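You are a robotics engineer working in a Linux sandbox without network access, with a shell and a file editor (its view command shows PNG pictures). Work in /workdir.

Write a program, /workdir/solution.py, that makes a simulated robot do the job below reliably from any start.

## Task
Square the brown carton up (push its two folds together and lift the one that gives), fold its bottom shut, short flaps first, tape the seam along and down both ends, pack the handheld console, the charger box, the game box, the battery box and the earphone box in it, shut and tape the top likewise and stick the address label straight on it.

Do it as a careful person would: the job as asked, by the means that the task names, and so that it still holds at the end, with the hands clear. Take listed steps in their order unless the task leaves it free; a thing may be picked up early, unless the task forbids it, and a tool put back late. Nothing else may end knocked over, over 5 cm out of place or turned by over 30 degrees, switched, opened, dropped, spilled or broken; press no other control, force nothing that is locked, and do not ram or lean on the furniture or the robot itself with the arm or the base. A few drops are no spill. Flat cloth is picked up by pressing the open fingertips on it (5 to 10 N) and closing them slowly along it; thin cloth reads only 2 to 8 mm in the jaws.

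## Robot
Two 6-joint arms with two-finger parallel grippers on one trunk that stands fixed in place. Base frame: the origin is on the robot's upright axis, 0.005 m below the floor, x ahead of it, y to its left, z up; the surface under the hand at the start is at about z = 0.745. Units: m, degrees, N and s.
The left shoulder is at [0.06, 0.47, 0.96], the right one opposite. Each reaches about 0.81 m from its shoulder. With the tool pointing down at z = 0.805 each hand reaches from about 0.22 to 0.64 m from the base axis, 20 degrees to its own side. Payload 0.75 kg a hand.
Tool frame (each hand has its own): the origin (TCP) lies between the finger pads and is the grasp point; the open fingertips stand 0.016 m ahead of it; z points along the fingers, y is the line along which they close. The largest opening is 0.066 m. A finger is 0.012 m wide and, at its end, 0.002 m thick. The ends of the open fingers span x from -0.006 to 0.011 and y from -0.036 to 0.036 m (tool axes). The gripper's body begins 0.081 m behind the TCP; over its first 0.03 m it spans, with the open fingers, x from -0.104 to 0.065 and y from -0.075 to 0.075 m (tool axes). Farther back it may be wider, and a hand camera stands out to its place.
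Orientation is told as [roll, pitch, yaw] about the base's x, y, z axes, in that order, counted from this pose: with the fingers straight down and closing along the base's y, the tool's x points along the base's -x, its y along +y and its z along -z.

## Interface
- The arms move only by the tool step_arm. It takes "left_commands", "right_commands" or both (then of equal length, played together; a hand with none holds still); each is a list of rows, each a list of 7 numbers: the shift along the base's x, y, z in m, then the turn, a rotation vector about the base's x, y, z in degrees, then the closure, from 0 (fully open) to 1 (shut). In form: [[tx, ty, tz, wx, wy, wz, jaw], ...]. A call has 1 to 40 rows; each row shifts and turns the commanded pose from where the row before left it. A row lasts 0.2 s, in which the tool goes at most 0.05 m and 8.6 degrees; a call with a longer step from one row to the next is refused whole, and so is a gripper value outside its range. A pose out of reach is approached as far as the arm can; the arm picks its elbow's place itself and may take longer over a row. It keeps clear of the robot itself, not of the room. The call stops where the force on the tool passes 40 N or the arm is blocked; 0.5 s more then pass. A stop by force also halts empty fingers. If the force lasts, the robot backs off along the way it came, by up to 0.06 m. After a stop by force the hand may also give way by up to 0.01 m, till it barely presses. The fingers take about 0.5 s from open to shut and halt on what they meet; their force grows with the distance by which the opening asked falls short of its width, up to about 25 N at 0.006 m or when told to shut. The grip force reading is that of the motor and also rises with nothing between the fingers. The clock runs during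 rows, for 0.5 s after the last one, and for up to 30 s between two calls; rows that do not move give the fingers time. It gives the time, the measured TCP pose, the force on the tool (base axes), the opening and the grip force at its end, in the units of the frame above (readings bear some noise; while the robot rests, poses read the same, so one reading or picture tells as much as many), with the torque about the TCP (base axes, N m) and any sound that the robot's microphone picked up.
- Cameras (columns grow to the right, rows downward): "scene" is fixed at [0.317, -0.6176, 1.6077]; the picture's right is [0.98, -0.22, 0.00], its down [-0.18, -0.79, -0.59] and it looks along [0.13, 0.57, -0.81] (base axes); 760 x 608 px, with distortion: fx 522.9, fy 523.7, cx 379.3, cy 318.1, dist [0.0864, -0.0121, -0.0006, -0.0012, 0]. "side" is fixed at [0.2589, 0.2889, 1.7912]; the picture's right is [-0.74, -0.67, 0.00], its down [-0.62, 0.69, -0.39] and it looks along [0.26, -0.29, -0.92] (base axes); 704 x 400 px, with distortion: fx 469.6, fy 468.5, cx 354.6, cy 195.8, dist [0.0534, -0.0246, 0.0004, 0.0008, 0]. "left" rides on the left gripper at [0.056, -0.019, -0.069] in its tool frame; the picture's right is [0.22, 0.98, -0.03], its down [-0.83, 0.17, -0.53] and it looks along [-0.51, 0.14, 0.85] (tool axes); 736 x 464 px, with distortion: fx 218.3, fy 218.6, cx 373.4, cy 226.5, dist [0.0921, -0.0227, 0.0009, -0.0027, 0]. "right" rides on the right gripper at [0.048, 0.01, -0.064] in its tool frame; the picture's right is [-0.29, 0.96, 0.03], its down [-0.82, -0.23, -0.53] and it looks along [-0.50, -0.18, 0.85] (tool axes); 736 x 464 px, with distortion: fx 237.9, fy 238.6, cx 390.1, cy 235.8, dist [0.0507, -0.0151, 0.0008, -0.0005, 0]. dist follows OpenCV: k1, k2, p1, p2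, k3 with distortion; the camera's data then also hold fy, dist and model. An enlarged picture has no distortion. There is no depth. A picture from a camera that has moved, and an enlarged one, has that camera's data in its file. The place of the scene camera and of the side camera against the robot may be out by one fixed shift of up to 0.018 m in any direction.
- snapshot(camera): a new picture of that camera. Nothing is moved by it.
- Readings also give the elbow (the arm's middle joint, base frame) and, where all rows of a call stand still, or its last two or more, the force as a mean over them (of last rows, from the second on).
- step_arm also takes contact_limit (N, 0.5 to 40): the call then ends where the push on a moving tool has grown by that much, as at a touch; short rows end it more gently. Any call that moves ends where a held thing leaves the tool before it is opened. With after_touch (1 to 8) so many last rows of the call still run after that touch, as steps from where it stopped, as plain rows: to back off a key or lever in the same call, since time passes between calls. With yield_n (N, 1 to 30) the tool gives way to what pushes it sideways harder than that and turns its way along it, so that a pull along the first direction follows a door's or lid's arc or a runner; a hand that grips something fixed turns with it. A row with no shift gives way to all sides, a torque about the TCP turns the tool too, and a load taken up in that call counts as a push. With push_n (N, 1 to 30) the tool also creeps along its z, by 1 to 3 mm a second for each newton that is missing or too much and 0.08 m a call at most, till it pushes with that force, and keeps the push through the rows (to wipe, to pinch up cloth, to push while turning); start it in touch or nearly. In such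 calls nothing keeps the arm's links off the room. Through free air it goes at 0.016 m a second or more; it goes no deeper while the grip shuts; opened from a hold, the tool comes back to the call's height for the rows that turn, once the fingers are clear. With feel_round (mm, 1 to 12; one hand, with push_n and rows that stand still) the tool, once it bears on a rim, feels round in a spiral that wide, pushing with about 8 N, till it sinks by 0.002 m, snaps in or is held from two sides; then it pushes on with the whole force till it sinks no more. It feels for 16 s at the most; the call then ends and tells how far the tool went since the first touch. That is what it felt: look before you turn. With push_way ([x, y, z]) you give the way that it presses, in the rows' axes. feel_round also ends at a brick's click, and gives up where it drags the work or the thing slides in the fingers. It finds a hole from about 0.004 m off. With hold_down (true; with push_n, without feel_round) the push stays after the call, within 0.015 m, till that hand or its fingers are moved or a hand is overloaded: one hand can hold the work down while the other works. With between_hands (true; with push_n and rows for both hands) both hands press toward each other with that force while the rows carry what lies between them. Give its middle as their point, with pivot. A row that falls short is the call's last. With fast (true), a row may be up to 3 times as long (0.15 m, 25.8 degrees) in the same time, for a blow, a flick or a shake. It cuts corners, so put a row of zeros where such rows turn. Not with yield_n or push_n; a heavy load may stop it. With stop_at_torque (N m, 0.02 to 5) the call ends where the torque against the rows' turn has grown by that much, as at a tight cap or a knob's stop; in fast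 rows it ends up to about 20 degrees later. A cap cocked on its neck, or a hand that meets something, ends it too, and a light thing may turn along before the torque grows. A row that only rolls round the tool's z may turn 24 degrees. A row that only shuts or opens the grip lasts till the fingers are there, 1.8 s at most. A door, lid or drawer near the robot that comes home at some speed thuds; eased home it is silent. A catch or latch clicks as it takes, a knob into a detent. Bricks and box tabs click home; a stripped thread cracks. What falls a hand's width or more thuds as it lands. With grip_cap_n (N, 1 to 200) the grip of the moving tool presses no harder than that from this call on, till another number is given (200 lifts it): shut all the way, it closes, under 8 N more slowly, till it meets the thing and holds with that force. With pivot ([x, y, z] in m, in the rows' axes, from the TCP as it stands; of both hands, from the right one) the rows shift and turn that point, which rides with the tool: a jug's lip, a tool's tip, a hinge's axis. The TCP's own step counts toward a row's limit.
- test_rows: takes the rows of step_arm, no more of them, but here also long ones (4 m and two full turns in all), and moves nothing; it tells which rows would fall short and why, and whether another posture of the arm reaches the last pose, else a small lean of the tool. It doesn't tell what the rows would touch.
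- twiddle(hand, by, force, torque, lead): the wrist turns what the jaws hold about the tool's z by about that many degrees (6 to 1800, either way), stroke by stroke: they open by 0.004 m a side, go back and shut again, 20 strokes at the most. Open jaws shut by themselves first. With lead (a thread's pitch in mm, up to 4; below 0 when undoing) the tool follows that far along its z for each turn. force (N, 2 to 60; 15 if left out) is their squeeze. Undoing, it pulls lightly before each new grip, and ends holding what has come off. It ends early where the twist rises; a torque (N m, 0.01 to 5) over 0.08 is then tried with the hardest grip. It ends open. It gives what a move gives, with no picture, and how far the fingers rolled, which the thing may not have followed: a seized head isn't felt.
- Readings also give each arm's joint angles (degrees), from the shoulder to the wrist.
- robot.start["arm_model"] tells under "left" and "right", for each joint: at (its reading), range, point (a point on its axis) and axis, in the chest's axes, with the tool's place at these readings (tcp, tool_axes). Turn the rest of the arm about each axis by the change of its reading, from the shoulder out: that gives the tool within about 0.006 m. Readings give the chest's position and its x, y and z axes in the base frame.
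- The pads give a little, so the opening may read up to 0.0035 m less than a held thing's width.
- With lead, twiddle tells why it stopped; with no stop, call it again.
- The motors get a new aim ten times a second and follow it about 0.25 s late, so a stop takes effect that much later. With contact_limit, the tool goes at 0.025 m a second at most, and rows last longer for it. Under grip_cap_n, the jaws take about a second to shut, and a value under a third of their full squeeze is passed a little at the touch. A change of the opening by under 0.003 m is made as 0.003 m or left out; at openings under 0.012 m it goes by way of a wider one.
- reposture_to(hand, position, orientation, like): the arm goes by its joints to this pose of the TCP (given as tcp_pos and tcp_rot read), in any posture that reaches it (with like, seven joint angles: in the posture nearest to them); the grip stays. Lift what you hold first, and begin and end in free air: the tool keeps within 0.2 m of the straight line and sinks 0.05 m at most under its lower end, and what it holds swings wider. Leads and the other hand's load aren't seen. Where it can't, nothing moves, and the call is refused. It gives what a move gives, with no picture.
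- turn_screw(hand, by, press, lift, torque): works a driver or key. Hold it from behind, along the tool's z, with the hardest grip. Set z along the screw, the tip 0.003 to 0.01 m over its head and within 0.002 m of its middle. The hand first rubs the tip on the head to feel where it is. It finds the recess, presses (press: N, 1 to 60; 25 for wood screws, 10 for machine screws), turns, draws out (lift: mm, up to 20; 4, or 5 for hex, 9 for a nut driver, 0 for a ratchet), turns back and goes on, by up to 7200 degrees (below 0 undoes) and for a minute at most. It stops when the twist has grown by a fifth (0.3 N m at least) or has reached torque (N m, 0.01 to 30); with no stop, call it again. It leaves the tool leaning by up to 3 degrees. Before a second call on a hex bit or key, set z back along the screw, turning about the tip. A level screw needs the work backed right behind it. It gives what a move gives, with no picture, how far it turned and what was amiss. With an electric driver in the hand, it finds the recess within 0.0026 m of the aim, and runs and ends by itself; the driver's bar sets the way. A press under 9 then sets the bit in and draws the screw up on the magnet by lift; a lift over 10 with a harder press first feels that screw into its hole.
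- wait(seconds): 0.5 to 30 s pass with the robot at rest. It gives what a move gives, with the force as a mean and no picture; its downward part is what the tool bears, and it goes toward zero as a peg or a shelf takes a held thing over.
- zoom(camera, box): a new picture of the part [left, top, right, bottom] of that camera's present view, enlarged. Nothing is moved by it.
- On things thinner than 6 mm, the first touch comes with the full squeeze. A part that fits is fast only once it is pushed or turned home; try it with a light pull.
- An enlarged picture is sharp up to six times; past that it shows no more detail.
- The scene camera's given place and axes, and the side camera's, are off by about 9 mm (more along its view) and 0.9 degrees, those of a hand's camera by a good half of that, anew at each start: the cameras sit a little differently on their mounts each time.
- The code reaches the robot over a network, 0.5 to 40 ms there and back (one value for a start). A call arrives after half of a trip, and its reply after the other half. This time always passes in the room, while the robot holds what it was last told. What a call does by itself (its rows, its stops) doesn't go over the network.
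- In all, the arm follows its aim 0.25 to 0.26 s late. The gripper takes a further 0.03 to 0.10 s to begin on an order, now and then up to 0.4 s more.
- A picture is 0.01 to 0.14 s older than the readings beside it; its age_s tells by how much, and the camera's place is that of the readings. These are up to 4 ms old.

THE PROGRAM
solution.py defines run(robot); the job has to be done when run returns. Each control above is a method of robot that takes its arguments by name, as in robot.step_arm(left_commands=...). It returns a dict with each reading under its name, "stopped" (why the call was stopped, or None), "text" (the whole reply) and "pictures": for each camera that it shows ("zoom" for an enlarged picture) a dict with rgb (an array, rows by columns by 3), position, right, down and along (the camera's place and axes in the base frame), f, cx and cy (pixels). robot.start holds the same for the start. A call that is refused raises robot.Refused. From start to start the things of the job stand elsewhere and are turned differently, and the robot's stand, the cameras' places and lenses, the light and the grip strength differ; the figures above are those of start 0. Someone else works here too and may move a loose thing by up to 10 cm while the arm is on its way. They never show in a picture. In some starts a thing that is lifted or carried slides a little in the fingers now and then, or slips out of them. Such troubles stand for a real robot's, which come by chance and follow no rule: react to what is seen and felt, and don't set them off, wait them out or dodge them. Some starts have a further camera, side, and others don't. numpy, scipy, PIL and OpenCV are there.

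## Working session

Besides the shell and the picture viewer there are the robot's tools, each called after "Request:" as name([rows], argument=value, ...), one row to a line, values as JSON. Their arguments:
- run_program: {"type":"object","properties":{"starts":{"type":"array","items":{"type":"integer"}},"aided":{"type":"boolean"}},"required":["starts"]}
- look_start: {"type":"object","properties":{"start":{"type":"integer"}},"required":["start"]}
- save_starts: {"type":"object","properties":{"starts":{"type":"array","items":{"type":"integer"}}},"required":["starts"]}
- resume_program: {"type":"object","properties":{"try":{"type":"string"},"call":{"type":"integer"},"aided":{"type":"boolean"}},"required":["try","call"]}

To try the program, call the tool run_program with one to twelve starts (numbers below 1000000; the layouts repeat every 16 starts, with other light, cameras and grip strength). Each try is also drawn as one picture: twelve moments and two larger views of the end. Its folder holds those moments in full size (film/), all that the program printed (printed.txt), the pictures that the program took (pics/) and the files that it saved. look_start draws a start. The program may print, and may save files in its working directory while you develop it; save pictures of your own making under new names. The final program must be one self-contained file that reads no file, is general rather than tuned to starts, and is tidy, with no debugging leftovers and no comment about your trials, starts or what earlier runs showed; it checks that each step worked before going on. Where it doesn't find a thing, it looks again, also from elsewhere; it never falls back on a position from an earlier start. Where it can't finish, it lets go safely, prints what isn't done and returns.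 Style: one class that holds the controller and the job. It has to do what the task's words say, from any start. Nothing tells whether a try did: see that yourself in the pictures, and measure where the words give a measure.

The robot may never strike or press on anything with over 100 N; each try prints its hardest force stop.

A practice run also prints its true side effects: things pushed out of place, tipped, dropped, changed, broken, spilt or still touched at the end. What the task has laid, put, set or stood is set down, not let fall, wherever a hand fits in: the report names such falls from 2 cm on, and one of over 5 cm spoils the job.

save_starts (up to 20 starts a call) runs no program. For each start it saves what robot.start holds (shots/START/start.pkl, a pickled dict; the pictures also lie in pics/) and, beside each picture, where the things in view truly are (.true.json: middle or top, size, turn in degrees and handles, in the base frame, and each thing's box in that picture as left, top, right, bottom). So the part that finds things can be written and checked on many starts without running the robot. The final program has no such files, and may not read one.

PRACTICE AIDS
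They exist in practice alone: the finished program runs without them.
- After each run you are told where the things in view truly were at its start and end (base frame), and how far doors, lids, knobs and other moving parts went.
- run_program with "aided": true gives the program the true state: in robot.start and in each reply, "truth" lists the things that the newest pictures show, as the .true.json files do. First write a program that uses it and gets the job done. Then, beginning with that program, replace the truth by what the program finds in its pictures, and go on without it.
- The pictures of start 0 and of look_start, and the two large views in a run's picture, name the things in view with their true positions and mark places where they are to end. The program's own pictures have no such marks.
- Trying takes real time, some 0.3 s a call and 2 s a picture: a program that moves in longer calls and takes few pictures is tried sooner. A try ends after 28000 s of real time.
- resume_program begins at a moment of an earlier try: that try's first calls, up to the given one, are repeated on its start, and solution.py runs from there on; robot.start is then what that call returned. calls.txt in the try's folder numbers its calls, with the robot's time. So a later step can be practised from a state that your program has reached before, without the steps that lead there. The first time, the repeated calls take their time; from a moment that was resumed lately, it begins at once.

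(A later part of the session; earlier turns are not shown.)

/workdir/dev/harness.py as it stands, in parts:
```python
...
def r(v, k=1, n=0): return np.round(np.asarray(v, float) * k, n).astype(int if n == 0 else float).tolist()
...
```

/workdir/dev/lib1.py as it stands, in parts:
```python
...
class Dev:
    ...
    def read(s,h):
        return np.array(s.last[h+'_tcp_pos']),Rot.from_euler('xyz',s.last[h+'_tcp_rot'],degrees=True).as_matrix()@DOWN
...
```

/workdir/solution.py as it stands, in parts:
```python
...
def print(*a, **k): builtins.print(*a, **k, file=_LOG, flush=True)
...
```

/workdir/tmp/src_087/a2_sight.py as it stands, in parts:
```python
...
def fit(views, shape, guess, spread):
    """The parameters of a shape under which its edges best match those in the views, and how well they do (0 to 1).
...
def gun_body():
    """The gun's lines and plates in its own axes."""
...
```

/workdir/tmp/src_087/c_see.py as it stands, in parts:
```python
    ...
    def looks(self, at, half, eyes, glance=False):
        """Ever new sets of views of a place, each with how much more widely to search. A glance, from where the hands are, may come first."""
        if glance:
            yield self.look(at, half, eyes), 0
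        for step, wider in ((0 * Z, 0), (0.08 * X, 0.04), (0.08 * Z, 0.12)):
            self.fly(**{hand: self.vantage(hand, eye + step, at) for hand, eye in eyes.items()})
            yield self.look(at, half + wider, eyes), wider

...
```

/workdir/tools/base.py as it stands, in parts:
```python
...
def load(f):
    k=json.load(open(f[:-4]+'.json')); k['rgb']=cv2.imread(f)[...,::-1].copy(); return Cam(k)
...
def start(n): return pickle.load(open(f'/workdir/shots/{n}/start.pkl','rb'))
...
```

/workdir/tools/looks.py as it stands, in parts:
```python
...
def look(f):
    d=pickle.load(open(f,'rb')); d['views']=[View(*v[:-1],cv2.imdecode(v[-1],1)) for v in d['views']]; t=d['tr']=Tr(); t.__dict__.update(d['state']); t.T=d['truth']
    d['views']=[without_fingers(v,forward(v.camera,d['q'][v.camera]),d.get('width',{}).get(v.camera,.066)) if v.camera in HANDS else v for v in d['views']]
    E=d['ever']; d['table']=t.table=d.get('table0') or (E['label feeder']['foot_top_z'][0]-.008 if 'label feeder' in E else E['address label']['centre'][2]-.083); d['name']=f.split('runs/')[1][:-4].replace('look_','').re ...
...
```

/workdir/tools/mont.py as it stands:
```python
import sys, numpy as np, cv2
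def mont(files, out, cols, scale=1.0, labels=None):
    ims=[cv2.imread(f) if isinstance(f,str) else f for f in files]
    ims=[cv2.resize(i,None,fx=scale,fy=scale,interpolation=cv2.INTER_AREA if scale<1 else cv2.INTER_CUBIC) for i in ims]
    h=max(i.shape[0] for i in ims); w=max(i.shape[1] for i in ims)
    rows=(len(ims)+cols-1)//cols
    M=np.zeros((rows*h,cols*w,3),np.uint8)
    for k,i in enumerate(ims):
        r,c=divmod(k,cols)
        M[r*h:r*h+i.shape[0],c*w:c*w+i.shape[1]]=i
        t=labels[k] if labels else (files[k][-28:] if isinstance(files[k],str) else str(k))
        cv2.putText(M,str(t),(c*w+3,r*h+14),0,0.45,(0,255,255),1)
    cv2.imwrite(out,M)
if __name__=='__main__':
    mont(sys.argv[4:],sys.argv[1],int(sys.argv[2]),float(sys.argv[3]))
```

View /workdir/tmp/v.png

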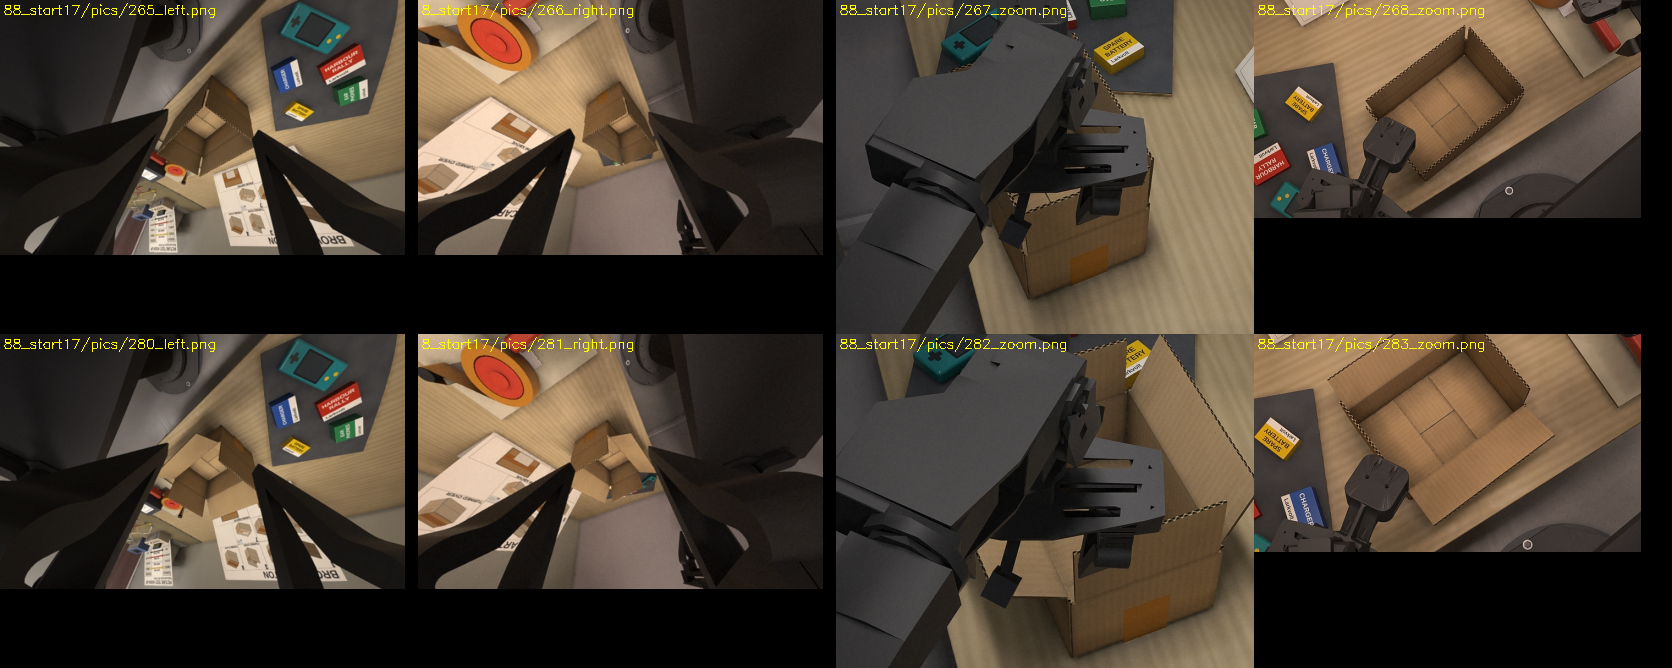

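```bash
cd /workdir && cat > tools/peek.py <<'EOF'
import numpy as np
def run(robot):
    s = robot.start
    print([l for l in s['text'].split('\n') if 'stop' in l or 'force' in l or 'tcp_pos' in l or 'width' in l])
    for c in ('scene', 'side', 'left', 'right'): robot.snapshot(camera=c)
EOF
cp tools/peek.py solution.py; sed -n '/== tape1/,/MISHAP/p' runs/089_start0/log.txt | tail -9 | cut -c1-260; grep -A1 MISHAP runs/089_start0/log.txt | grep -v MISH | cut -c1-200
```

```text
   155 r [385, -334, 768] err [-1, 1, 1] F [-3, 0, 3] w21.7/25 q3 123 backB=52 frontT=1 leftB=87 rightW=89 C[358, -112, 872] -38/90
   156 r [385, -333, 768] err [-1, 2, 1] F [-3, -2, -4] w27.8/0 q3 123 backB=52 frontT=1 leftB=87 rightW=89 C[358, -112, 872] -38/90
   157 r [378, -334, 937] err [-2, 2, 0] F [-1, 0, -1] w32.8/0 q3 109 frontB=52 frontT=1 leftB=87 rightB=87 rightW=89 C[358, -112, 872] -38/90
   158 r [352, -329, 850] err [-2, 2, 1] F [0, 0, -2] w36.7/0 q3 135 frontB=52 frontT=1 rightB=87 rightW=89 C[358, -112, 872] -38/90
  gun [423, -327, -11, 780] err [-3, 0, 0, -2] [0.42] #17
   162 r [351, -333, 828] err [0, 0, -1] F [1, 0, -2] w36.7/0 q3 137 frontB=52 frontT=1 leftB=87 rightW=89 C[358, -112, 872] -38/90
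  !! 163 stopped in row 6 (right hand): the force on the tool passed its limit at 46 N (the readings are from after the stop); the commanded pose is now the measured one ['stopped in row 6 (right hand): the force on the tool passed its limit at 46 N (the readi
   163 r [374, -332, 798] err [-10, 5, 30] F [-1, -3, -1] w36.7/0 q3 138 frontT=1 leftB=87 rightB=87 rightW=89 C[358, -112, 872] -38/90
  MISHAP 163 the arms were stopped: stopped in row 6 (right hand): the force on the tool passed its limit at 46 N (the readings are from after the stop); the commanded pose is now the measured one
   163 l [331, 199, 1069] err [0, 0, 0] F [2, -1, -2] w65.5/0 q3 94 r [374, -332, 798] err [0, 0, 0] F [4, 2, -8] w36.7/0 q3 135 frontT=1 leftB=87 rightB=87 rightW=89 C[358, -112, 872] -38/90
--
   188 l [324, 70, 1046] err [0, 0, 0] F [1, -1, -2] w65.5/0 q3 92 r [378, -332, 798] err [0, 0, 0] F [4, 3, -9] w36.7/0 q3 134 backB=52 frontB=52 frontT=1 leftB=87 leftW=89 C[358, -112, 872] -38/90
--
   213 l [324, 71, 1045] err [0, 0, 0] F [0, -2, -1] w65.5/0 q3 92 r [391, -333, 805] err [0, 0, 0] F [7, 3, -3] w36.7/0 q3 133 backB=52 frontB=52 frontT=1 leftB=87 leftW=89 C[358, -112, 872] -38/90
```

Request:
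resume_program(try="088_start17", call=234)

```text
start 17: the program ran to its end; ended at 419 s after 4 calls; force stops 1, the hardest at 42 N; side effects: pk carton left top is still touched; pk carton back top is still touched; pk carton front top is still touched; picture: runs/090_start17/film.png
truly, at the start (base frame, m): handheld console middle [0.456, 0.378, 0.753], turned 21.0 degrees; brown carton inside top [0.456, 0.078, 0.813], turned -115.0 degrees; charger box middle [0.499, 0.296, 0.76], turned 163.0 degrees; game box middle [0.57, 0.385, 0.752], turned 83.0 degrees; battery box middle [0.623, 0.263, 0.753], turned 15.0 degrees; earphone box middle [0.651, 0.373, 0.756], turned 165.0 degrees; address label middle [0.408, -0.4, 0.818], turned -96.0 degrees; brown carton back bottom flap middle [0.352, -0.039, 0.746], turned to 0.0 degrees (shut 90.0, open 0.0); brown carton right bottom flap middle [0.34, -0.072, 0.739], turned to -0.0 degrees (shut 90.0, open 0.0); brown carton back wall middle [0.432, -0.076, 0.746], turned to 178.0 degrees (shut 90.0, open 0.0); brown carton right wall middle [0.417, -0.108, 0.739], turned to 2.0 degrees (shut 90.0, open 0.0); brown carton front bottom flap middle [0.415, 0.097, 0.737], turned to 0.0 degrees (shut 90.0, open 0.0); brown carton left bottom flap middle [0.434, 0.127, 0.743], turned to 0.0 degrees (shut 90.0, open 0.0); brown carton back top flap middle [0.513, -0.114, 0.746], turned to 0.0 degrees (shut 90.0, open 0.0); brown carton right top flap middle [0.494, -0.144, 0.739], turned to -0.0 degrees (shut 90.0, open 0.0); brown carton left wall middle [0.511, 0.091, 0.743], turned to 2.0 degrees (shut 90.0, open 0.0)
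truly, at the end (base frame, m): brown carton middle [0.52, 0.04, 0.787], turned -96.0 degrees; handheld console middle [0.456, 0.378, 0.753], turned 21.0 degrees; brown carton inside top [0.441, 0.048, 0.747], turned -96.0 degrees; charger box middle [0.499, 0.296, 0.76], turned 163.0 degrees; game box middle [0.57, 0.385, 0.752], turned 83.0 degrees; battery box middle [0.623, 0.263, 0.753], turned 15.0 degrees; earphone box middle [0.651, 0.373, 0.756], turned 165.0 degrees; address label middle [0.408, -0.401, 0.818], turned -96.0 degrees; brown carton back top flap middle [0.334, 0.057, 0.832], turned to -113.6 degrees (shut 90.0, open 0.0); brown carton front top flap middle [0.552, 0.036, 0.861], turned to -49.0 degrees (shut 90.0, open 0.0); brown carton back wall middle [0.367, 0.054, 0.795], turned to 90.8 degrees (shut 90.0, open 0.0); brown carton back bottom flap middle [0.402, 0.05, 0.743], turned to 90.2 degrees (shut 90.0, open 0.0); brown carton left top flap middle [0.459, 0.156, 0.876], turned to 2.1 degrees (shut 90.0, open 0.0); brown carton right wall middle [0.432, -0.065, 0.791], turned to 89.2 degrees (shut 90.0, open 0.0); brown carton right bottom flap middle [0.433, -0.026, 0.744], turned to 89.9 degrees (shut 90.0, open 0.0); brown carton right top flap middle [0.436, -0.065, 0.876], turned to -0.0 degrees (shut 90.0, open 0.0)
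truly, parts that move: brown carton back bottom flap turns from 90 (shut) to 0 (open) degrees: 0 at the start, -2.3 to 90.3 on the way, 90.2 at the end; brown carton right bottom flap turns from 90 (shut) to 0 (open) degrees: -0 at the start, -0 to 140.5 on the way, 89.9 at the end; brown carton back wall turns from 90 (shut) to 0 (open) degrees: 178 at the start, 45 to 178 on the way, 90.8 at the end; brown carton right wall turns from 90 (shut) to 0 (open) degrees: 2 at the start, 2 to 135 on the way, 89.2 at the end; brown carton front bottom flap turns from 90 (shut) to 0 (open) degrees: 0 at the start, 0 to 90.3 on the way, 90.2 at the end; brown carton left bottom flap turns from 90 (shut) to 0 (open) degrees: 0 at the start, 0 to 140.9 on the way, 89.9 at the end; brown carton back top flap turns from 90 (shut) to 0 (open) degrees: 0 at the start, -113.8 to 1.2 on the way, -113.6 at the end; brown carton right top flap turns from 90 (shut) to 0 (open) degrees: -0 at the start, -0 to -0 on the way, -0 at the end
['left_tcp_pos: [0.5674, 0.0527, 0.8949]', 'left_wrist_force: [-6.2, 4.4, 6.8]', 'left_width: 0.0', 'left_finger_force: 22.9', 'right_tcp_pos: [0.2951, 0.0493, 0.8312]', 'right_wrist_force: [1.1, 3.0, -1.4]', 'right_width: 0.0', 'right_finger_force: 25.6', 'stops so far: 1, the hardest at 42 N', 'stopped in row 14 (left hand): the force on the tool passed its limit at 42 N (the readings are from after the stop); the commanded pose is now the measured one']
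```

```bash
cd /workdir && ls runs/090_start17/pics | grep png; python3 - <<'EOF'
import cv2,glob
fs=sorted(glob.glob('/workdir/runs/090_start17/pics/*.png'))
sc=[f for f in fs if 'scene' in f][-1]; sd=[f for f in fs if 'side' in f][-1]
a=cv2.imread(sc)[130:330,230:470]; b=cv2.imread(sd)[90:290,250:490]
cv2.imwrite('/workdir/tmp/v.png',cv2.resize(cv2.hconcat([a,b]),None,fx=2.6,fy=2.6,interpolation=cv2.INTER_CUBIC))
EOF
cat tools/dry2.py | head -80
```

```text
272_scene.png
273_side.png
274_left.png
275_right.png
"""kinematic dry run of solution.py (new structure): dry2.py start ; prints per stage the tightest figures"""
import sys,os,glob,runpy,pickle,json,numpy as np
os.environ['DRY']='1'; os.chdir('/workdir/tmp'); G={'__name__':'sol'}; exec(compile(open('/workdir/solution.py').read(),'/workdir/solution.py','exec'),G); globals().update({k:v for k,v in G.items() if k not in('print','__name__')})
st=pickle.load(open(f'/workdir/shots/{sys.argv[1]}/start.pkl','rb'))
T={t['name']:t for f in glob.glob(f'/workdir/shots/{sys.argv[1]}/pics/*.true.json') for t in json.load(open(f))['things']}
box=lambda x,y,z:[[a,b,-c] for a in np.linspace(*x,3) for b in np.linspace(*y,5) for c in z]
BODY=np.array(box((-.02,.02),(-.076,.076),(.095,.115))+box((.045,.065),(-.02,.02),(.09,.11))+box((-.113,-.06),(-.025,.025),(.11,.155))+box((-.03,.03),(-.03,.03),(.15,.2,.25)))
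S={}; J=[]
class R:
    class Refused(Exception): pass
    t=0; start=dict(st,truth=list(T.values()))
    def out(s):
        o=dict(st,truth=list(T.values()),time=s.t,pictures=dict(st['pictures'],zoom=st['pictures']['scene']))
        for h in HANDS:
            if J:
                j=J[0]; a=forward(h,j.goal[h]-j.offset[h]); o[h+'_tcp_pos']=a.place-TIP*a.axes[:,2]; o[h+'_tcp_rot']=Rotation.from_matrix(a.axes@DOWN).as_euler('xyz',degrees=True); o[h+'_width']=getattr(j,'expect',0) or .066*(1-j.jaw[h])
        return o
    def step_arm(s,**k): s.t+=.2*max(len(v) for v in k.values() if isinstance(v,list))+.5; return s.out()
    def __getattr__(s,n): return lambda **k:s.out()
play=Job.play
def fingers(w): return np.array([[x*(.005+.32*t),s*(w/2+y),-t] for t in np.linspace(0,.08,9) for x in(-1,1) for s in(-1,1) for y in(.09*t,.002+.4*t)])
def gap(P,Q):
    o,a,b=Q[:,0],Q[:,1]-Q[:,0],Q[:,3]-Q[:,0]; D=P[:,None]-o; c=lambda v:np.clip((D*v).sum(-1)/np.maximum((v*v).sum(-1),1e-9),0,1)[...,None]*v
    d=np.linalg.norm(D-c(a)-c(b),axis=-1); return d.min()
def shoulder(j,h,q,push):
    a=forward(h,q); return (own_weight(a)-jacobian(a)[:,:3]@(push+j.load[h]*Z))[1]
def things(j):
    o={}
    if j.table is None: return o
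    o['C']=(sleeve_shape(np.r_[j.sleeve,j.table][None],j.rim) if not j.upright else carton_shape(j.carton[None],j.table,j.rim))[1][0]
    o['F']=rigid_shape(feeder_body(),j.label[None])[1][0][1:]
    if not j.load['right']: o['G']=rigid_shape(gun_body(),j.gun[None])[1][0]
    I=[item_shape(it[None],n,j.table)[1][0] for n,it in j.items.items() if n not in j.packed]
    if I and j.stage!='pack': o['I']=np.vstack(I)
    return o
def spy(j,paths,*a,**k):
    J[:]=[j]; d=S.setdefault(j.stage,{})
    def low(k,v):
        if k not in d or v<d[k][0]: d[k]=(round(float(v)),j.n+1)
    O=things(j); flying=any(f.name=='fly' for f in traceback.extract_stack()); near={}
    for h,p in paths.items():
        qs=[j.goal[h]]+[s[0] for s in p]
        for i in range(len(p)):
            for f in (.33,.67,1):
                A=forward(h,qs[i]+f*(qs[i+1]-qs[i]))
                for part,pts in [('body',BODY)]+[('fing',fingers(.066*(1-p[i][1])))]*flying:
                    for n,Q in O.items(): k_=h[0]+part+n; near[k_]=min(near.get(k_,(1e9,)),(round(1e3*gap(A.place+pts@A.axes.T,Q)),round(100*(i+f)/len(p))))
    near={n:v for n,v in near.items() if v[0]<int(os.environ.get('GAP',12)) and not (n.endswith('C') and j.stage[:4] in('shor','pack','spla','long','slid') and not os.environ.get('ALL'))}
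    for h,p in paths.items():
        qs=[j.goal[h]]+[s[0] for s in p]; Ts=[(shoulder(j,h,s[0],s[2]),round(100*(i+1)/len(p))) for i,s in enumerate(p) if s[0][1]<qs[i][1]-.02]
        if Ts and max(Ts)[0]>float(os.environ.get('T',10.4)): near[h[0]+'T']=(10*max(Ts)[0],max(Ts)[1])
    if near: d.setdefault('near',[]).append('%d%s:'%(j.n+1,'f'*flying)+','.join('%s%d@%d%%'%(n,*v) for n,v in near.items()))
    for i in range(max(map(len,paths.values()))):
        P={}
        for h in HANDS:
            q=paths[h][min(i,len(paths[h])-1)][0] if h in paths else j.goal[h]; A=forward(h,q); P[h]=A.place+BODY@A.axes.T
            low(h[0]+'q3',q[2]); low(h[0]+'q5',q[4]); low(h[0]+'lim',min((q-LOWEST)[[0,1,3,5]].min(),(HIGHEST-q).min())); low(h[0]+'z',1e3*(P[h][:,2]-np.where(P[h][:,0]<.205,.833,j.table or .74)).min())
        low('gap',1e3*np.linalg.norm(P['left'][:,None]-P['right'],axis=2).min())
    if str(j.n+1) in sys.argv[2:]:
        for h,p in paths.items():
            for s in p[::max(1,len(p)//8)]+p[-1:]: print(j.n+1,h,s[0].round().astype(int),forward(h,s[0]).place.round(3),forward(h,s[0]).wrist.round(3))
    try: play(j,paths,*a,**k)
    except RuntimeError as e:
        print('!!',j.stage,j.n+1,e)
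        for h,p in paths.items():
            if h in str(e): print(np.round([j.goal[h]]+[s[0] for s in p][::max(1,len(p)//8)]+[p[-1][0]]).astype(int).tolist())
            j.goal[h],j.jaw[h],j.push[h]=p[-1]
        j.call('wait')
Job.play=spy; Dev.save=lambda s,t:None
rb=R(); run(rb)
for k,d in S.items(): print(k,*d.pop('near',[]),' '.join('%s=%d@%d'%(n,*v) for n,v in d.items() if v[0]<{'q3':52,'q5':22,'lim':10,'z':50,'ap':70}[n[1:]]))
print('t',round(rb.t)); os.system('grep -A12 -E "Traceback|File" /workdir/tmp/log.txt')
```

View /workdir/tmp/v.png

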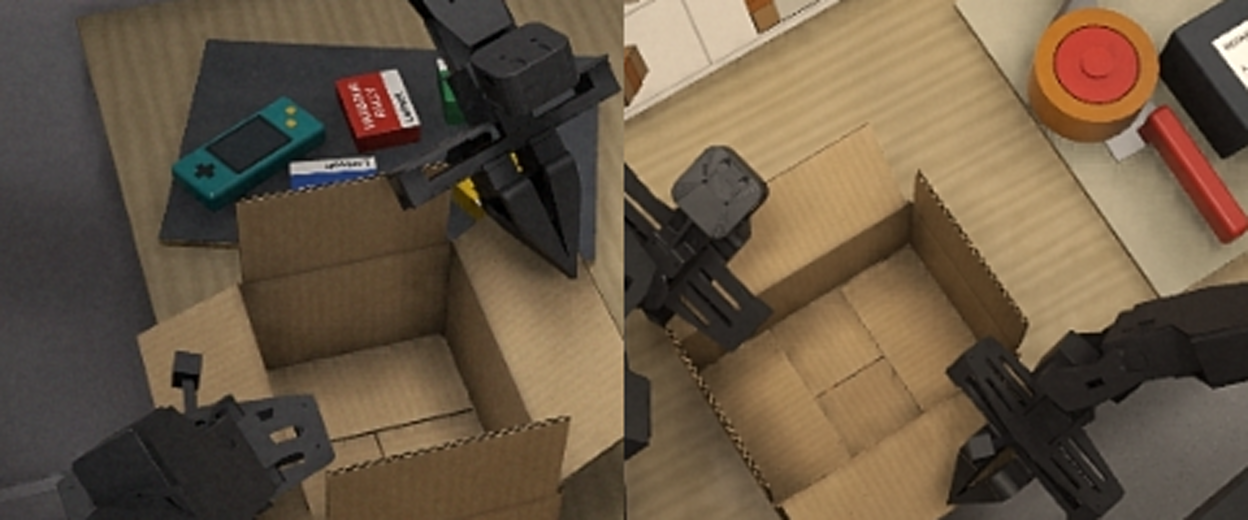

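```bash
cd /workdir && ls runs/089_start0/pics | grep png | sed -n '70,95p' | tr '\n' ' '; echo; ls runs/089_start0/*.pkl | grep tape1; sed -n '/== tape1/,/MISHAP/p' runs/089_start0/log.txt | head -13 | cut -c1-90; sed -n '280,300p' runs/088_start18/calls.txt | awk '{printf "%s:%s:%s ",$1,$2,substr($4,1,2)}'; echo; sed -n '280,300p' runs/089_start18/calls.txt | awk '{printf "%s:%s:%s ",$1,$2,substr($4,1,2)}'; echo;  grep -E "^   (28[0-9]|29[0-5]) |drag|clasp|item " runs/089_start18/log.txt | cut -c1-100 | sed -n 4,22p
```

```text
132_zoom.png 144_left.png 145_right.png 146_zoom.png 147_zoom.png 153_left.png 154_right.png 155_zoom.png 156_zoom.png 164_left.png 165_right.png 166_zoom.png 167_zoom.png 169_right.png 170_zoom.png 171_zoom.png 173_right.png 174_zoom.png 175_zoom.png 186_right.png 187_zoom.png 188_zoom.png 192_zoom.png 193_zoom.png 200_left.png 201_right.png 
runs/089_start0/look_015_tape1.pkl
runs/089_start0/look_016_tape1.pkl
runs/089_start0/look_017_tape1.pkl
runs/089_start0/look_018_tape1.pkl
runs/089_start0/look_019_tape1.pkl
runs/089_start0/look_020_tape1.pkl
runs/089_start0/look_021_tape1.pkl
runs/089_start0/look_022_tape1.pkl
runs/089_start0/look_023_tape1.pkl
runs/089_start0/look_024_tape1.pkl
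runs/089_start0/look_025_tape1.pkl
runs/089_start0/look_026_tape1.pkl
runs/089_start0/look_027_tape1.pkl
runs/089_start0/look_028_tape1.pkl
runs/089_start0/look_029_tape1.pkl
runs/089_start0/look_030_tape1.pkl
runs/089_start0/tape1.pkl
== tape1 call 141 t 236 cpu 26
   142 r [319, -310, 1011] err [0, 1, 1] F [1, 1, 1] w65.5/0 q3 106 backB=52 frontB=52 lef
  gun [392, -319, -11, 778] err [-3, 0, 0, -4] [0.37] #15
   146 r [348, -331, 856] err [1, 0, -2] F [1, 1, -1] w36.5/0 q3 122 frontB=52 frontT=1 ri
  gun [392, -319, -11, 779] err [-3, 0, 0, -3] [0.43] #16
   150 r [347, -330, 837] err [0, -1, 0] F [1, 0, -1] w36.5/0 q3 123 frontB=52 frontT=1 le
   151 r [353, -327, 769] err [0, 1, 1] F [0, 0, -1] w27.5/0 q3 129 backB=52 frontT=1 left
   152 r [353, -327, 769] err [0, 1, 1] F [1, 0, 3] w21.7/24 q3 129 backB=52 frontT=1 left
  clasp the tape gun [21.7, 21.7]
   153 r [351, -329, 774] err [-2, 0, -2] F [-1, -1, -2] w21.7/24 q3 129 backB=52 frontT=1
   154 r [383, -334, 774] err [-3, 1, -1] F [-2, 0, -2] w21.7/25 q3 123 backB=52 frontT=1 
   155 r [385, -334, 768] err [-1, 1, 1] F [-3, 0, 3] w21.7/25 q3 123 backB=52 frontT=1 le
   156 r [385, -333, 768] err [-1, 2, 1] F [-3, -2, -4] w27.8/0 q3 123 backB=52 frontT=1 l
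280:493.8:zo 281:496.7:st 282:496.8:sn 283:498.9:st 284:499.0:sn 285:500.7:st 286:500.8:sn 287:500.8:zo 288:500.9:zo 289:504.9:st 290:505.0:sn 291:506.2:st 292:507.7:st 293:509.1:st 294:510.6:st 295:512.0:st 296:513.5:st 297:515.1:st 298:516.4:st 299:521.2:st 300:521.2:sn 
280:497.8:zo 281:501.0:st 282:501.0:sn 283:503.2:st 284:503.2:sn 285:505.0:st 286:505.0:sn 287:505.1:zo 288:505.1:zo 289:508.6:st 290:513.0:st 291:515.9:st 292:516.0:sn 293:516.0:sn 294:516.0:zo 295:516.1:zo 296:519.2:st 297:519.3:sn 298:521.4:st 299:521.5:sn 300:523.2:st 
  item handheld console [646, 503, -29, 101, 6] [-2, 6, 1, -3] [0.52]
  clasp the handheld console [53.6, 54.0]
  item handheld console [435, 118, -4, 99, 5] [0, 4, 2, -3] [0.21, 0.47]
  item charger box [565, 453, 83, 92, 8] [-2, 5, 1, -1] [0.69]
  clasp the charger box [44.4, 43.3]
   281 l [435, 101, 977] err [-2, -1, 2] F [3, -4, 1] w65.9/0 q3 64 backB=90 backT=-65 backW=90 fron
   283 l [386, 359, 1030] err [-2, -1, -3] F [1, 1, 0] w65.9/0 q3 83 backT=-65 backW=90 leftW=89 rig
   285 l [388, 468, 1034] err [0, 0, 2] F [1, 0, -1] w65.9/0 q3 89 backT=-65 backW=90 frontT=-66 rig
  item charger box [399, 56, -4, 92, 11] [1, 6, 1, 8] [0.35, 0.59]
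  drag game box [ 0.665  0.403 76.538] [ 0.627  0.416 76.538]
   289 l [665, 403, 833] err [0, 1, 0] F [2, 0, -1] w16.6/0 q3 72 backT=-65 backW=90 leftW=89 rightW
   290 l [627, 419, 823] err [0, 2, 0] F [0, 0, -1] w16.6/0 q3 77 backT=-65 backW=90 leftW=89 rightW
   291 l [330, 230, 1043] err [0, 1, -3] F [0, 0, -1] w65.9/0 q3 88 r [328, -159, 1055] err [0, -1, 
  item game box [635, 415, 76, 93, 8] [-1, 5, 0, 0] [0.67]
  clasp the game box [48.5, 47.0]
  item game box [449, -22, -4, 95, 2] [3, 2, 2, -6] [0.22, 0.37, 0.11, 0.52]
  item battery box [542, 340, -75, 95, 6] [-1, 4, 0, -1] [0.71]
  clasp the battery box [37.8, 36.3]
  item battery box [469, 50, -5, 95, 5] [1, 6, 1, 2] [0.3, 0.51]
```

```bash
cd /workdir && cat > tools/pic.py <<'EOF'
"""pic.py RUN CALL [n] : names of the n pictures taken from that call on"""
import sys,glob
run,call,n=sys.argv[1],int(sys.argv[2]),int((sys.argv[3:]or[1])[0])
calls=[int(l.split()[0]) for l in open(f'/workdir/runs/{run}/calls.txt') if l.split()[-1] in('snapshot','zoom')]
fs=sorted(glob.glob(f'/workdir/runs/{run}/pics/*.png'),key=lambda f:int(f.split('/')[-1].split('_')[0]))[-len(calls):]
print(*[f for c,f in zip(calls,fs) if c>=call][:n])
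EOF
python3 tools/mont.py tmp/v.png 3 0.65 runs/089_start0/pics/19[23]_zoom.png runs/089_start0/pics/186_right.png $(python3 tools/pic.py 088_start18 286 4) $(python3 tools/pic.py 088_start18 303 1);  sed -n '300,470p' runs/088_start18/calls.txt | awk '{printf "%s",substr($4,2,1)}'
```

```text
nnootntntnootntttttttttttttnnootntntnootntttttttttttttttnnootntntnootnttttttttttnnootntntnootttnnootntntnootnttttttttttnnootntntnootnttttttttttnnootntntnootttnnootntntnoot
```

View /workdir/tmp/v.png

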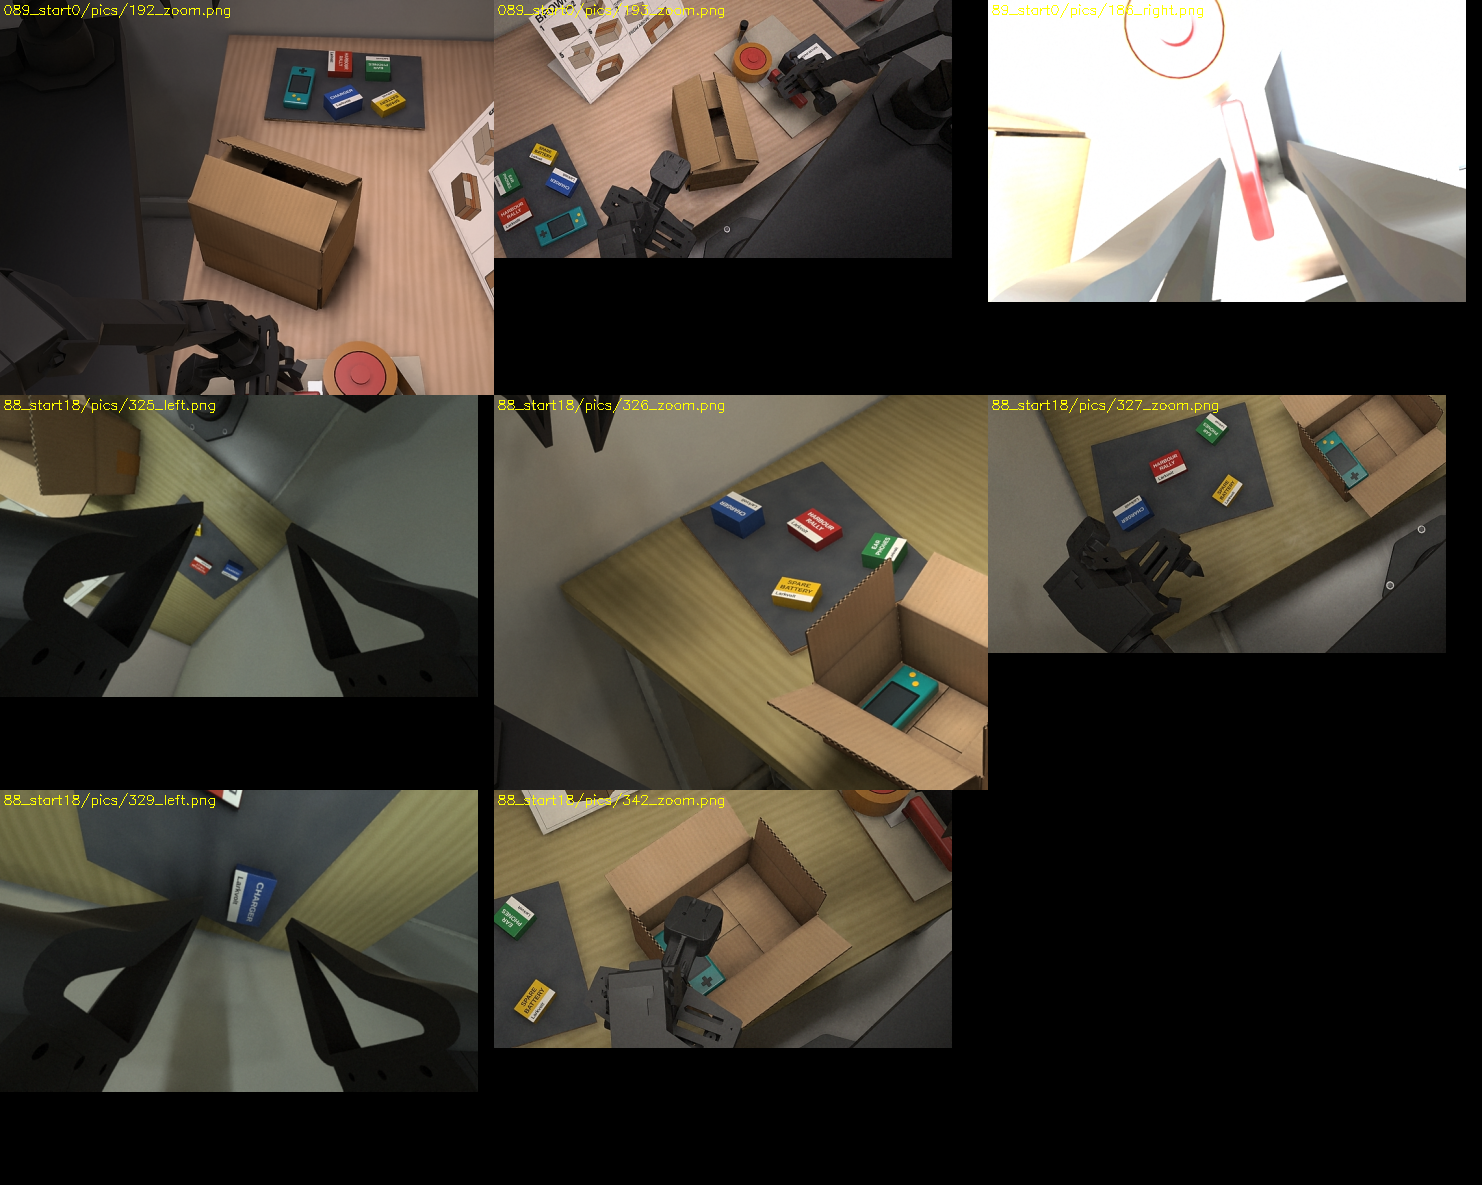

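```bash
cd /workdir && grep -H adjust runs/08[79]*/log.txt | sed 's/runs.//; s/.log.txt//' | tr '\n' ';'; cat tools/looks.py; cat > tmp/y1.py <<'EOF'
exec(open('/workdir/tools/looks.py').read())
import glob
for f in sorted(glob.glob('/workdir/runs/089_start0/look_0*tape1.pkl'))[:3]:
    L=look(f); g=L['state']['gun']; t=L['ever']['red tape gun']
    for vs in ([0],[1,2]):
        o,sc=fit([L['views'][i] for i in vs],partial(rigid_shape,gun_body()),np.r_[t['centre'][:2],t['yaw'],t['centre'][2]],(.03,.03,10,1e-6))
        print(vs,((o-np.r_[t['centre'][:2],t['yaw'],t['centre'][2]])*[1e3,1e3,1,1e3]).round(1),round(sc,2))
S=pickle.load(open('/workdir/runs/089_start0/tape1.pkl','rb')); print(S['offset'],S['mount'])
EOF
python3 tmp/y1.py;  python3 tools/mont.py tmp/v.png 6 0.33 $(ls runs/089_start0/pics/0[0-4]*_right.png | head -12)
```

```text
087_start12:adjust 3305 1806 370 774;087_start13:adjust 3085 2862 603 584;087_start4:adjust 3168 3384 591 427;087_start6:adjust 2998 1190 448 513;087_start7:adjust 3332 1600 802 629;089_start0:adjust 3160 0 500 577;089_start17:adjust 3912 3337 553 602;089_start18:adjust 2916 1362 563 449;089_start3:adjust 3482 1796 532 521;089_start8:adjust 2965 2586 577 695;089_start9:adjust 3513 2801 577 485;"""offline access to look_*.pkl"""
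import pickle,glob,sys,time,os
from functools import partial
exec(open('/workdir/src/a_head.py').read()); exec(open('/workdir/src/a2_sight.py').read())
sys.path.insert(0,'/workdir/tools'); from mont import mont
np.set_printoptions(precision=3,suppress=True,linewidth=220); cv2.setNumThreads(1)
def r(v,k=1,n=0): return np.round(np.asarray(v,float)*k,n).astype(int if n==0 else float).tolist()
_h=open('/workdir/dev/harness.py').read(); exec('class Tr:\n'+_h[_h.index('    def true_sleeve'):_h.index('_fit = fit')]+'    def on_table(s,p): return [np.array([p[0],p[1],s.table])]')
def look(f):
    d=pickle.load(open(f,'rb')); d['views']=[View(*v[:-1],cv2.imdecode(v[-1],1)) for v in d['views']]; t=d['tr']=Tr(); t.__dict__.update(d['state']); t.T=d['truth']
    d['views']=[without_fingers(v,forward(v.camera,d['q'][v.camera]),d.get('width',{}).get(v.camera,.066)) if v.camera in HANDS else v for v in d['views']]
    E=d['ever']; d['table']=t.table=d.get('table0') or (E['label feeder']['foot_top_z'][0]-.008 if 'label feeder' in E else E['address label']['centre'][2]-.083); d['name']=f.split('runs/')[1][:-4].replace('look_','').replace('_start','s'); return d
def drawn(views,lines,plates,half=.2,size=380):
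    at=lines.mean((0,1)); out=[]
    for v in views:
        v=facing_view(v,at,half); k=size/len(v.rgb); im=cv2.resize(v.rgb[...,::-1],(size,size),interpolation=cv2.INTER_CUBIC)
        P=np.vstack([np.linspace(a,b,2+int(np.linalg.norm(b-a)/half*25)) for a,b in lines]); P=P[unhidden(v,plates,P)]
        for p in project(v,P): cv2.circle(im,tuple(int(((c+.5)*k-.5)*8) for c in p),5,(0,255,0),-1,cv2.LINE_AA,3)
        out.append(im)
    return out
[0] [  9.3 -15.9  -1.7  -0. ] 0.28
[1, 2] [-3.3 -0.   0.1  0. ] 0.48
[0] [-0.7  2.3  0.5 -0. ] 0.21
[1, 2] [-3.5  0.1 -0.3  0. ] 0.45
[0] [ 1.7  8.4  0.9 -0. ] 0.18
[1, 2] [-3.6  0.3 -0.3 -0. ] 0.48
{'left': array([ 0.54 ,  0.249, -0.064, -1.793,  0.655,  2.985]), 'right': array([0., 0., 0., 0., 0., 0.])} {'left': array([ 3.362,  0.332, -9.579, -0.347,  0.154,  0.028]), 'right': array([0., 0., 0., 0., 0., 0.]), 'scene': array([-5.381, -8.142, -9.013,  0.11 , -0.593, -0.903]), 'side': array([  1.248,  -3.132, -20.523,   0.205,  -0.142,   0.447])}
```

View /workdir/tmp/v.png

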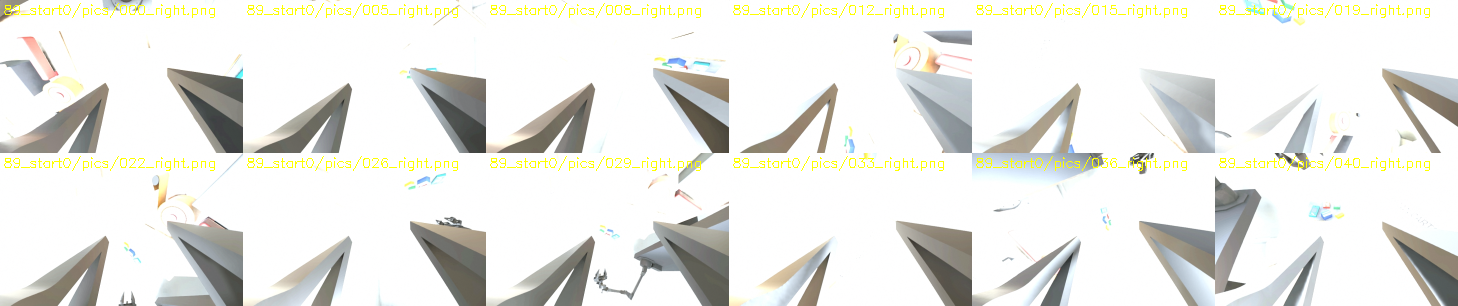

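```bash
cd /workdir && cat > tmp/y2.py <<'EOF'
import pickle,glob,numpy as np
rows=[]
for f in glob.glob('/workdir/shots/*/start.pkl'):
    s=pickle.load(open(f,'rb')); n=int(f.split('/')[-2])
    for c,p in s['pictures'].items(): rows.append((round(float((p['rgb'].min(2)>245).mean()),2),int(p['rgb'].mean()),n,c))
    if 'side' not in s['pictures']: print('no side',n)
print(len(rows)//4); rows.sort(); print(rows[-14:]); print(sorted(rows,key=lambda r:r[1])[:6])
EOF
python3 tmp/y2.py
```

```text
48
[(0.01, 99, 101, 'right'), (0.01, 99, 101, 'scene'), (0.01, 101, 57, 'scene'), (0.01, 106, 32, 'right'), (0.01, 111, 57, 'left'), (0.01, 114, 291, 'right'), (0.01, 116, 3, 'scene'), (0.01, 127, 4, 'scene'), (0.01, 136, 4, 'side'), (0.02, 125, 278, 'side'), (0.04, 100, 8, 'right'), (0.04, 128, 226, 'scene'), (0.05, 106, 369, 'right'), (0.72, 222, 0, 'right')]
[(0.0, 67, 2, 'scene'), (0.0, 68, 1030, 'right'), (0.0, 70, 343, 'right'), (0.0, 71, 14, 'scene'), (0.0, 71, 50, 'left'), (0.0, 72, 0, 'left')]
```

Request:
save_starts(starts=[2000,2016,2032,2048,2064,2080,3001,3102,3203,3304,3405,3506,3607,3708,3809,3910,4011,4112,4213,4314])

```text
shots/2000: start.pkl, pics/000_scene.true.json, pics/000_right.true.json, pics/000_left.true.json, pics/000_side.true.json
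shots/2016: start.pkl, pics/000_scene.true.json, pics/000_right.true.json, pics/000_left.true.json, pics/000_side.true.json
shots/2032: start.pkl, pics/000_scene.true.json, pics/000_right.true.json, pics/000_left.true.json, pics/000_side.true.json
shots/2048: start.pkl, pics/000_scene.true.json, pics/000_right.true.json, pics/000_left.true.json, pics/000_side.true.json
shots/2064: start.pkl, pics/000_scene.true.json, pics/000_right.true.json, pics/000_left.true.json, pics/000_side.true.json
shots/2080: start.pkl, pics/000_scene.true.json, pics/000_right.true.json, pics/000_left.true.json, pics/000_side.true.json
shots/3001: start.pkl, pics/000_scene.true.json, pics/000_right.true.json, pics/000_left.true.json, pics/000_side.true.json
shots/3102: start.pkl, pics/000_scene.true.json, pics/000_right.true.json, pics/000_left.true.json, pics/000_side.true.json
shots/3203: start.pkl, pics/000_scene.true.json, pics/000_right.true.json, pics/000_left.true.json, pics/000_side.true.json
shots/3304: start.pkl, pics/000_scene.true.json, pics/000_right.true.json, pics/000_left.true.json, pics/000_side.true.json
shots/3405: start.pkl, pics/000_scene.true.json, pics/000_right.true.json, pics/000_left.true.json, pics/000_side.true.json
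shots/3506: start.pkl, pics/000_scene.true.json, pics/000_right.true.json, pics/000_left.true.json, pics/000_side.true.json
shots/3607: start.pkl, pics/000_scene.true.json, pics/000_right.true.json, pics/000_left.true.json, pics/000_side.true.json
shots/3708: start.pkl, pics/000_scene.true.json, pics/000_right.true.json, pics/000_left.true.json, pics/000_side.true.json
shots/3809: start.pkl, pics/000_scene.true.json, pics/000_right.true.json, pics/000_left.true.json, pics/000_side.true.json
shots/3910: start.pkl, pics/000_scene.true.json, pics/000_right.true.json, pics/000_left.true.json, pics/000_side.true.json
shots/4011: start.pkl, pics/000_scene.true.json, pics/000_right.true.json, pics/000_left.true.json, pics/000_side.true.json
shots/4112: start.pkl, pics/000_scene.true.json, pics/000_right.true.json, pics/000_left.true.json, pics/000_side.true.json
shots/4213: start.pkl, pics/000_scene.true.json, pics/000_right.true.json, pics/000_left.true.json, pics/000_side.true.json
shots/4314: start.pkl, pics/000_scene.true.json, pics/000_right.true.json, pics/000_left.true.json, pics/000_side.true.json
```

```bash
cd /workdir && python3 tmp/y2.py
```

```text
68
[(0.01, 106, 32, 'right'), (0.01, 111, 57, 'left'), (0.01, 112, 3809, 'scene'), (0.01, 114, 291, 'right'), (0.01, 116, 3, 'scene'), (0.01, 119, 3203, 'scene'), (0.01, 127, 4, 'scene'), (0.01, 136, 4, 'side'), (0.02, 112, 3405, 'scene'), (0.02, 125, 278, 'side'), (0.04, 100, 8, 'right'), (0.04, 128, 226, 'scene'), (0.05, 106, 369, 'right'), (0.72, 222, 0, 'right')]
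[(0.0, 67, 2, 'scene'), (0.0, 68, 1030, 'right'), (0.0, 70, 343, 'right'), (0.0, 71, 14, 'scene'), (0.0, 71, 50, 'left'), (0.0, 72, 0, 'left')]
```

```bash
cd /workdir && python3 -c "
import cv2;print(cv2.imread('start0/pics/000_right.png').mean())"; cat > tools/peek.py <<'EOF'
import numpy as np
def run(robot):
    s = robot.start
    print([l for l in s['text'].split('\n') if 'stop' in l or 'reach' in l or l.startswith('left')])
    for c in ('scene', 'side', 'left', 'right'): robot.snapshot(camera=c)
EOF
cp tools/peek.py solution.py; python3 tools/mont.py tmp/v.png 4 0.5 $(python3 tools/pic.py 088_start18 313 1) $(python3 tools/pic.py 088_start18 340 1) $(python3 tools/pic.py 088_start18 369 1)  $(python3 tools/pic.py 088_start18 312 1); sed -n '471,620p' runs/088_start18/calls.txt | awk '{printf "%s",substr($4,2,1)}'
```

```text
213.77265761650426
ttnnootntntnootttnnootntntnootttnnootntntnootttnnootntntnootttnnootntntnootttnnootntntnootttnnootntntnootnttttttttttnnootntntnootttttattnnoottttnnoott
```

Request:
resume_program(try="088_start18", call=292)

```text
start 18: the program ran to its end; ended at 508 s after 4 calls; force stops 0; side effects: none; picture: runs/092_start18/film.png
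truly, at the start (base frame, m): brown carton middle [0.488, 0.083, 0.747], turned -103.0 degrees; handheld console middle [0.648, 0.497, 0.763], turned -30.0 degrees; brown carton inside top [0.445, 0.094, 0.823], turned -103.0 degrees; charger box middle [0.567, 0.448, 0.769], turned 82.0 degrees; game box middle [0.667, 0.397, 0.761], turned -105.0 degrees; battery box middle [0.543, 0.336, 0.762], turned -75.0 degrees; earphone box middle [0.669, 0.278, 0.765], turned 10.0 degrees; address label middle [0.333, -0.416, 0.828], turned -103.0 degrees; brown carton back bottom flap middle [0.367, -0.042, 0.756], turned to 0.0 degrees (shut 90.0, open 0.0); brown carton right bottom flap middle [0.362, -0.077, 0.749], turned to -0.0 degrees (shut 90.0, open 0.0); brown carton back wall middle [0.453, -0.063, 0.756], turned to 178.0 degrees (shut 90.0, open 0.0); brown carton front bottom flap middle [0.402, 0.104, 0.747], turned to 0.0 degrees (shut 90.0, open 0.0); brown carton left bottom flap middle [0.413, 0.137, 0.753], turned to 0.0 degrees (shut 90.0, open 0.0); black job board middle [0.639, 0.39, 0.749], turned 155.0 degrees; brown carton left wall middle [0.496, 0.117, 0.753], turned to 2.0 degrees (shut 90.0, open 0.0); brown carton back top flap middle [0.54, -0.083, 0.756], turned to 0.0 degrees (shut 90.0, open 0.0)
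truly, at the end (base frame, m): brown carton middle [0.51, 0.045, 0.797], turned -95.0 degrees; handheld console middle [0.437, 0.118, 0.762], turned -5.0 degrees; brown carton inside top [0.433, 0.052, 0.753], turned -95.0 degrees; charger box middle [0.632, 0.507, 0.769], turned 83.0 degrees; game box middle [0.667, 0.397, 0.761], turned -105.0 degrees; battery box middle [0.543, 0.336, 0.762], turned -75.0 degrees; earphone box middle [0.669, 0.278, 0.765], turned 10.0 degrees; address label middle [0.333, -0.416, 0.828], turned -103.0 degrees; black job board middle [0.639, 0.39, 0.749], turned 155.0 degrees; brown carton right top flap middle [0.423, -0.06, 0.882], turned to -0.0 degrees (shut 90.0, open 0.0); brown carton back top flap middle [0.322, 0.06, 0.865], turned to -63.5 degrees (shut 90.0, open 0.0); brown carton right wall middle [0.423, -0.06, 0.797], turned to 89.1 degrees (shut 90.0, open 0.0); red tape gun middle [0.416, -0.314, 0.782], turned -12.0 degrees; brown carton back wall middle [0.356, 0.057, 0.797], turned to 90.9 degrees (shut 90.0, open 0.0); brown carton right bottom flap middle [0.426, -0.022, 0.75], turned to 89.9 degrees (shut 90.0, open 0.0); brown carton front top flap middle [0.544, 0.042, 0.863], turned to -66.1 degrees (shut 90.0, open 0.0)
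truly, parts that move: brown carton back bottom flap turns from 90 (shut) to 0 (open) degrees: 0 at the start, -2.5 to 90.3 on the way, 90.2 at the end; brown carton right bottom flap turns from 90 (shut) to 0 (open) degrees: -0 at the start, -0 to 140.7 on the way, 89.9 at the end; brown carton back wall turns from 90 (shut) to 0 (open) degrees: 178 at the start, 45 to 178 on the way, 90.9 at the end; brown carton front bottom flap turns from 90 (shut) to 0 (open) degrees: 0 at the start, 0 to 90.3 on the way, 90.2 at the end; brown carton left bottom flap turns from 90 (shut) to 0 (open) degrees: 0 at the start, -0.3 to 141.3 on the way, 89.9 at the end; brown carton left wall turns from 90 (shut) to 0 (open) degrees: 2 at the start, 2 to 135 on the way, 89.1 at the end; brown carton back top flap turns from 90 (shut) to 0 (open) degrees: 0 at the start, -107.3 to 2 on the way, -63.5 at the end; brown carton left top flap turns from 90 (shut) to 0 (open) degrees: 0 at the start, 0 to 0 on the way, 0 at the end
['left_tcp_pos: [0.6363, 0.4952, 0.7892]', 'left_tcp_rot: [-1.6, 1.6, 86.5]', 'left_wrist_force: [-2.5, -16.5, 12.5]', 'left_moment: [3.22, -0.84, 0.21]', 'left_width: 0.0655', 'left_finger_force: 0.0', 'left_joint angles: [-3.1, 57.0, 0.0, 49.4, 2.0, 72.2, 82.7]', 'left_elbow: [0.3439, 0.4861, 1.0741]', "left joints allow a turn about the tool's z of: [250.0, -90.0]"]
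```

```bash
cd /workdir; python3 - <<'EOF'
import cv2,numpy as np
T=[]
for i in range(16):
    im=cv2.imread(f'/workdir/shots/{i}/pics/000_scene.png')[0:400,120:680]; im=cv2.resize(im,None,fx=.68,fy=.68,interpolation=cv2.INTER_AREA); im=np.clip(im*(115/im.mean()),0,255).astype(np.uint8); cv2.putText(im,str(i),(5,20),0,.7,(0,255,255),2); T.append(im)
cv2.imwrite('/workdir/tmp/v.png',cv2.vconcat([cv2.hconcat(T[i:i+4]) for i in range(0,16,4)]))
EOF
```

```text
(no output)
```

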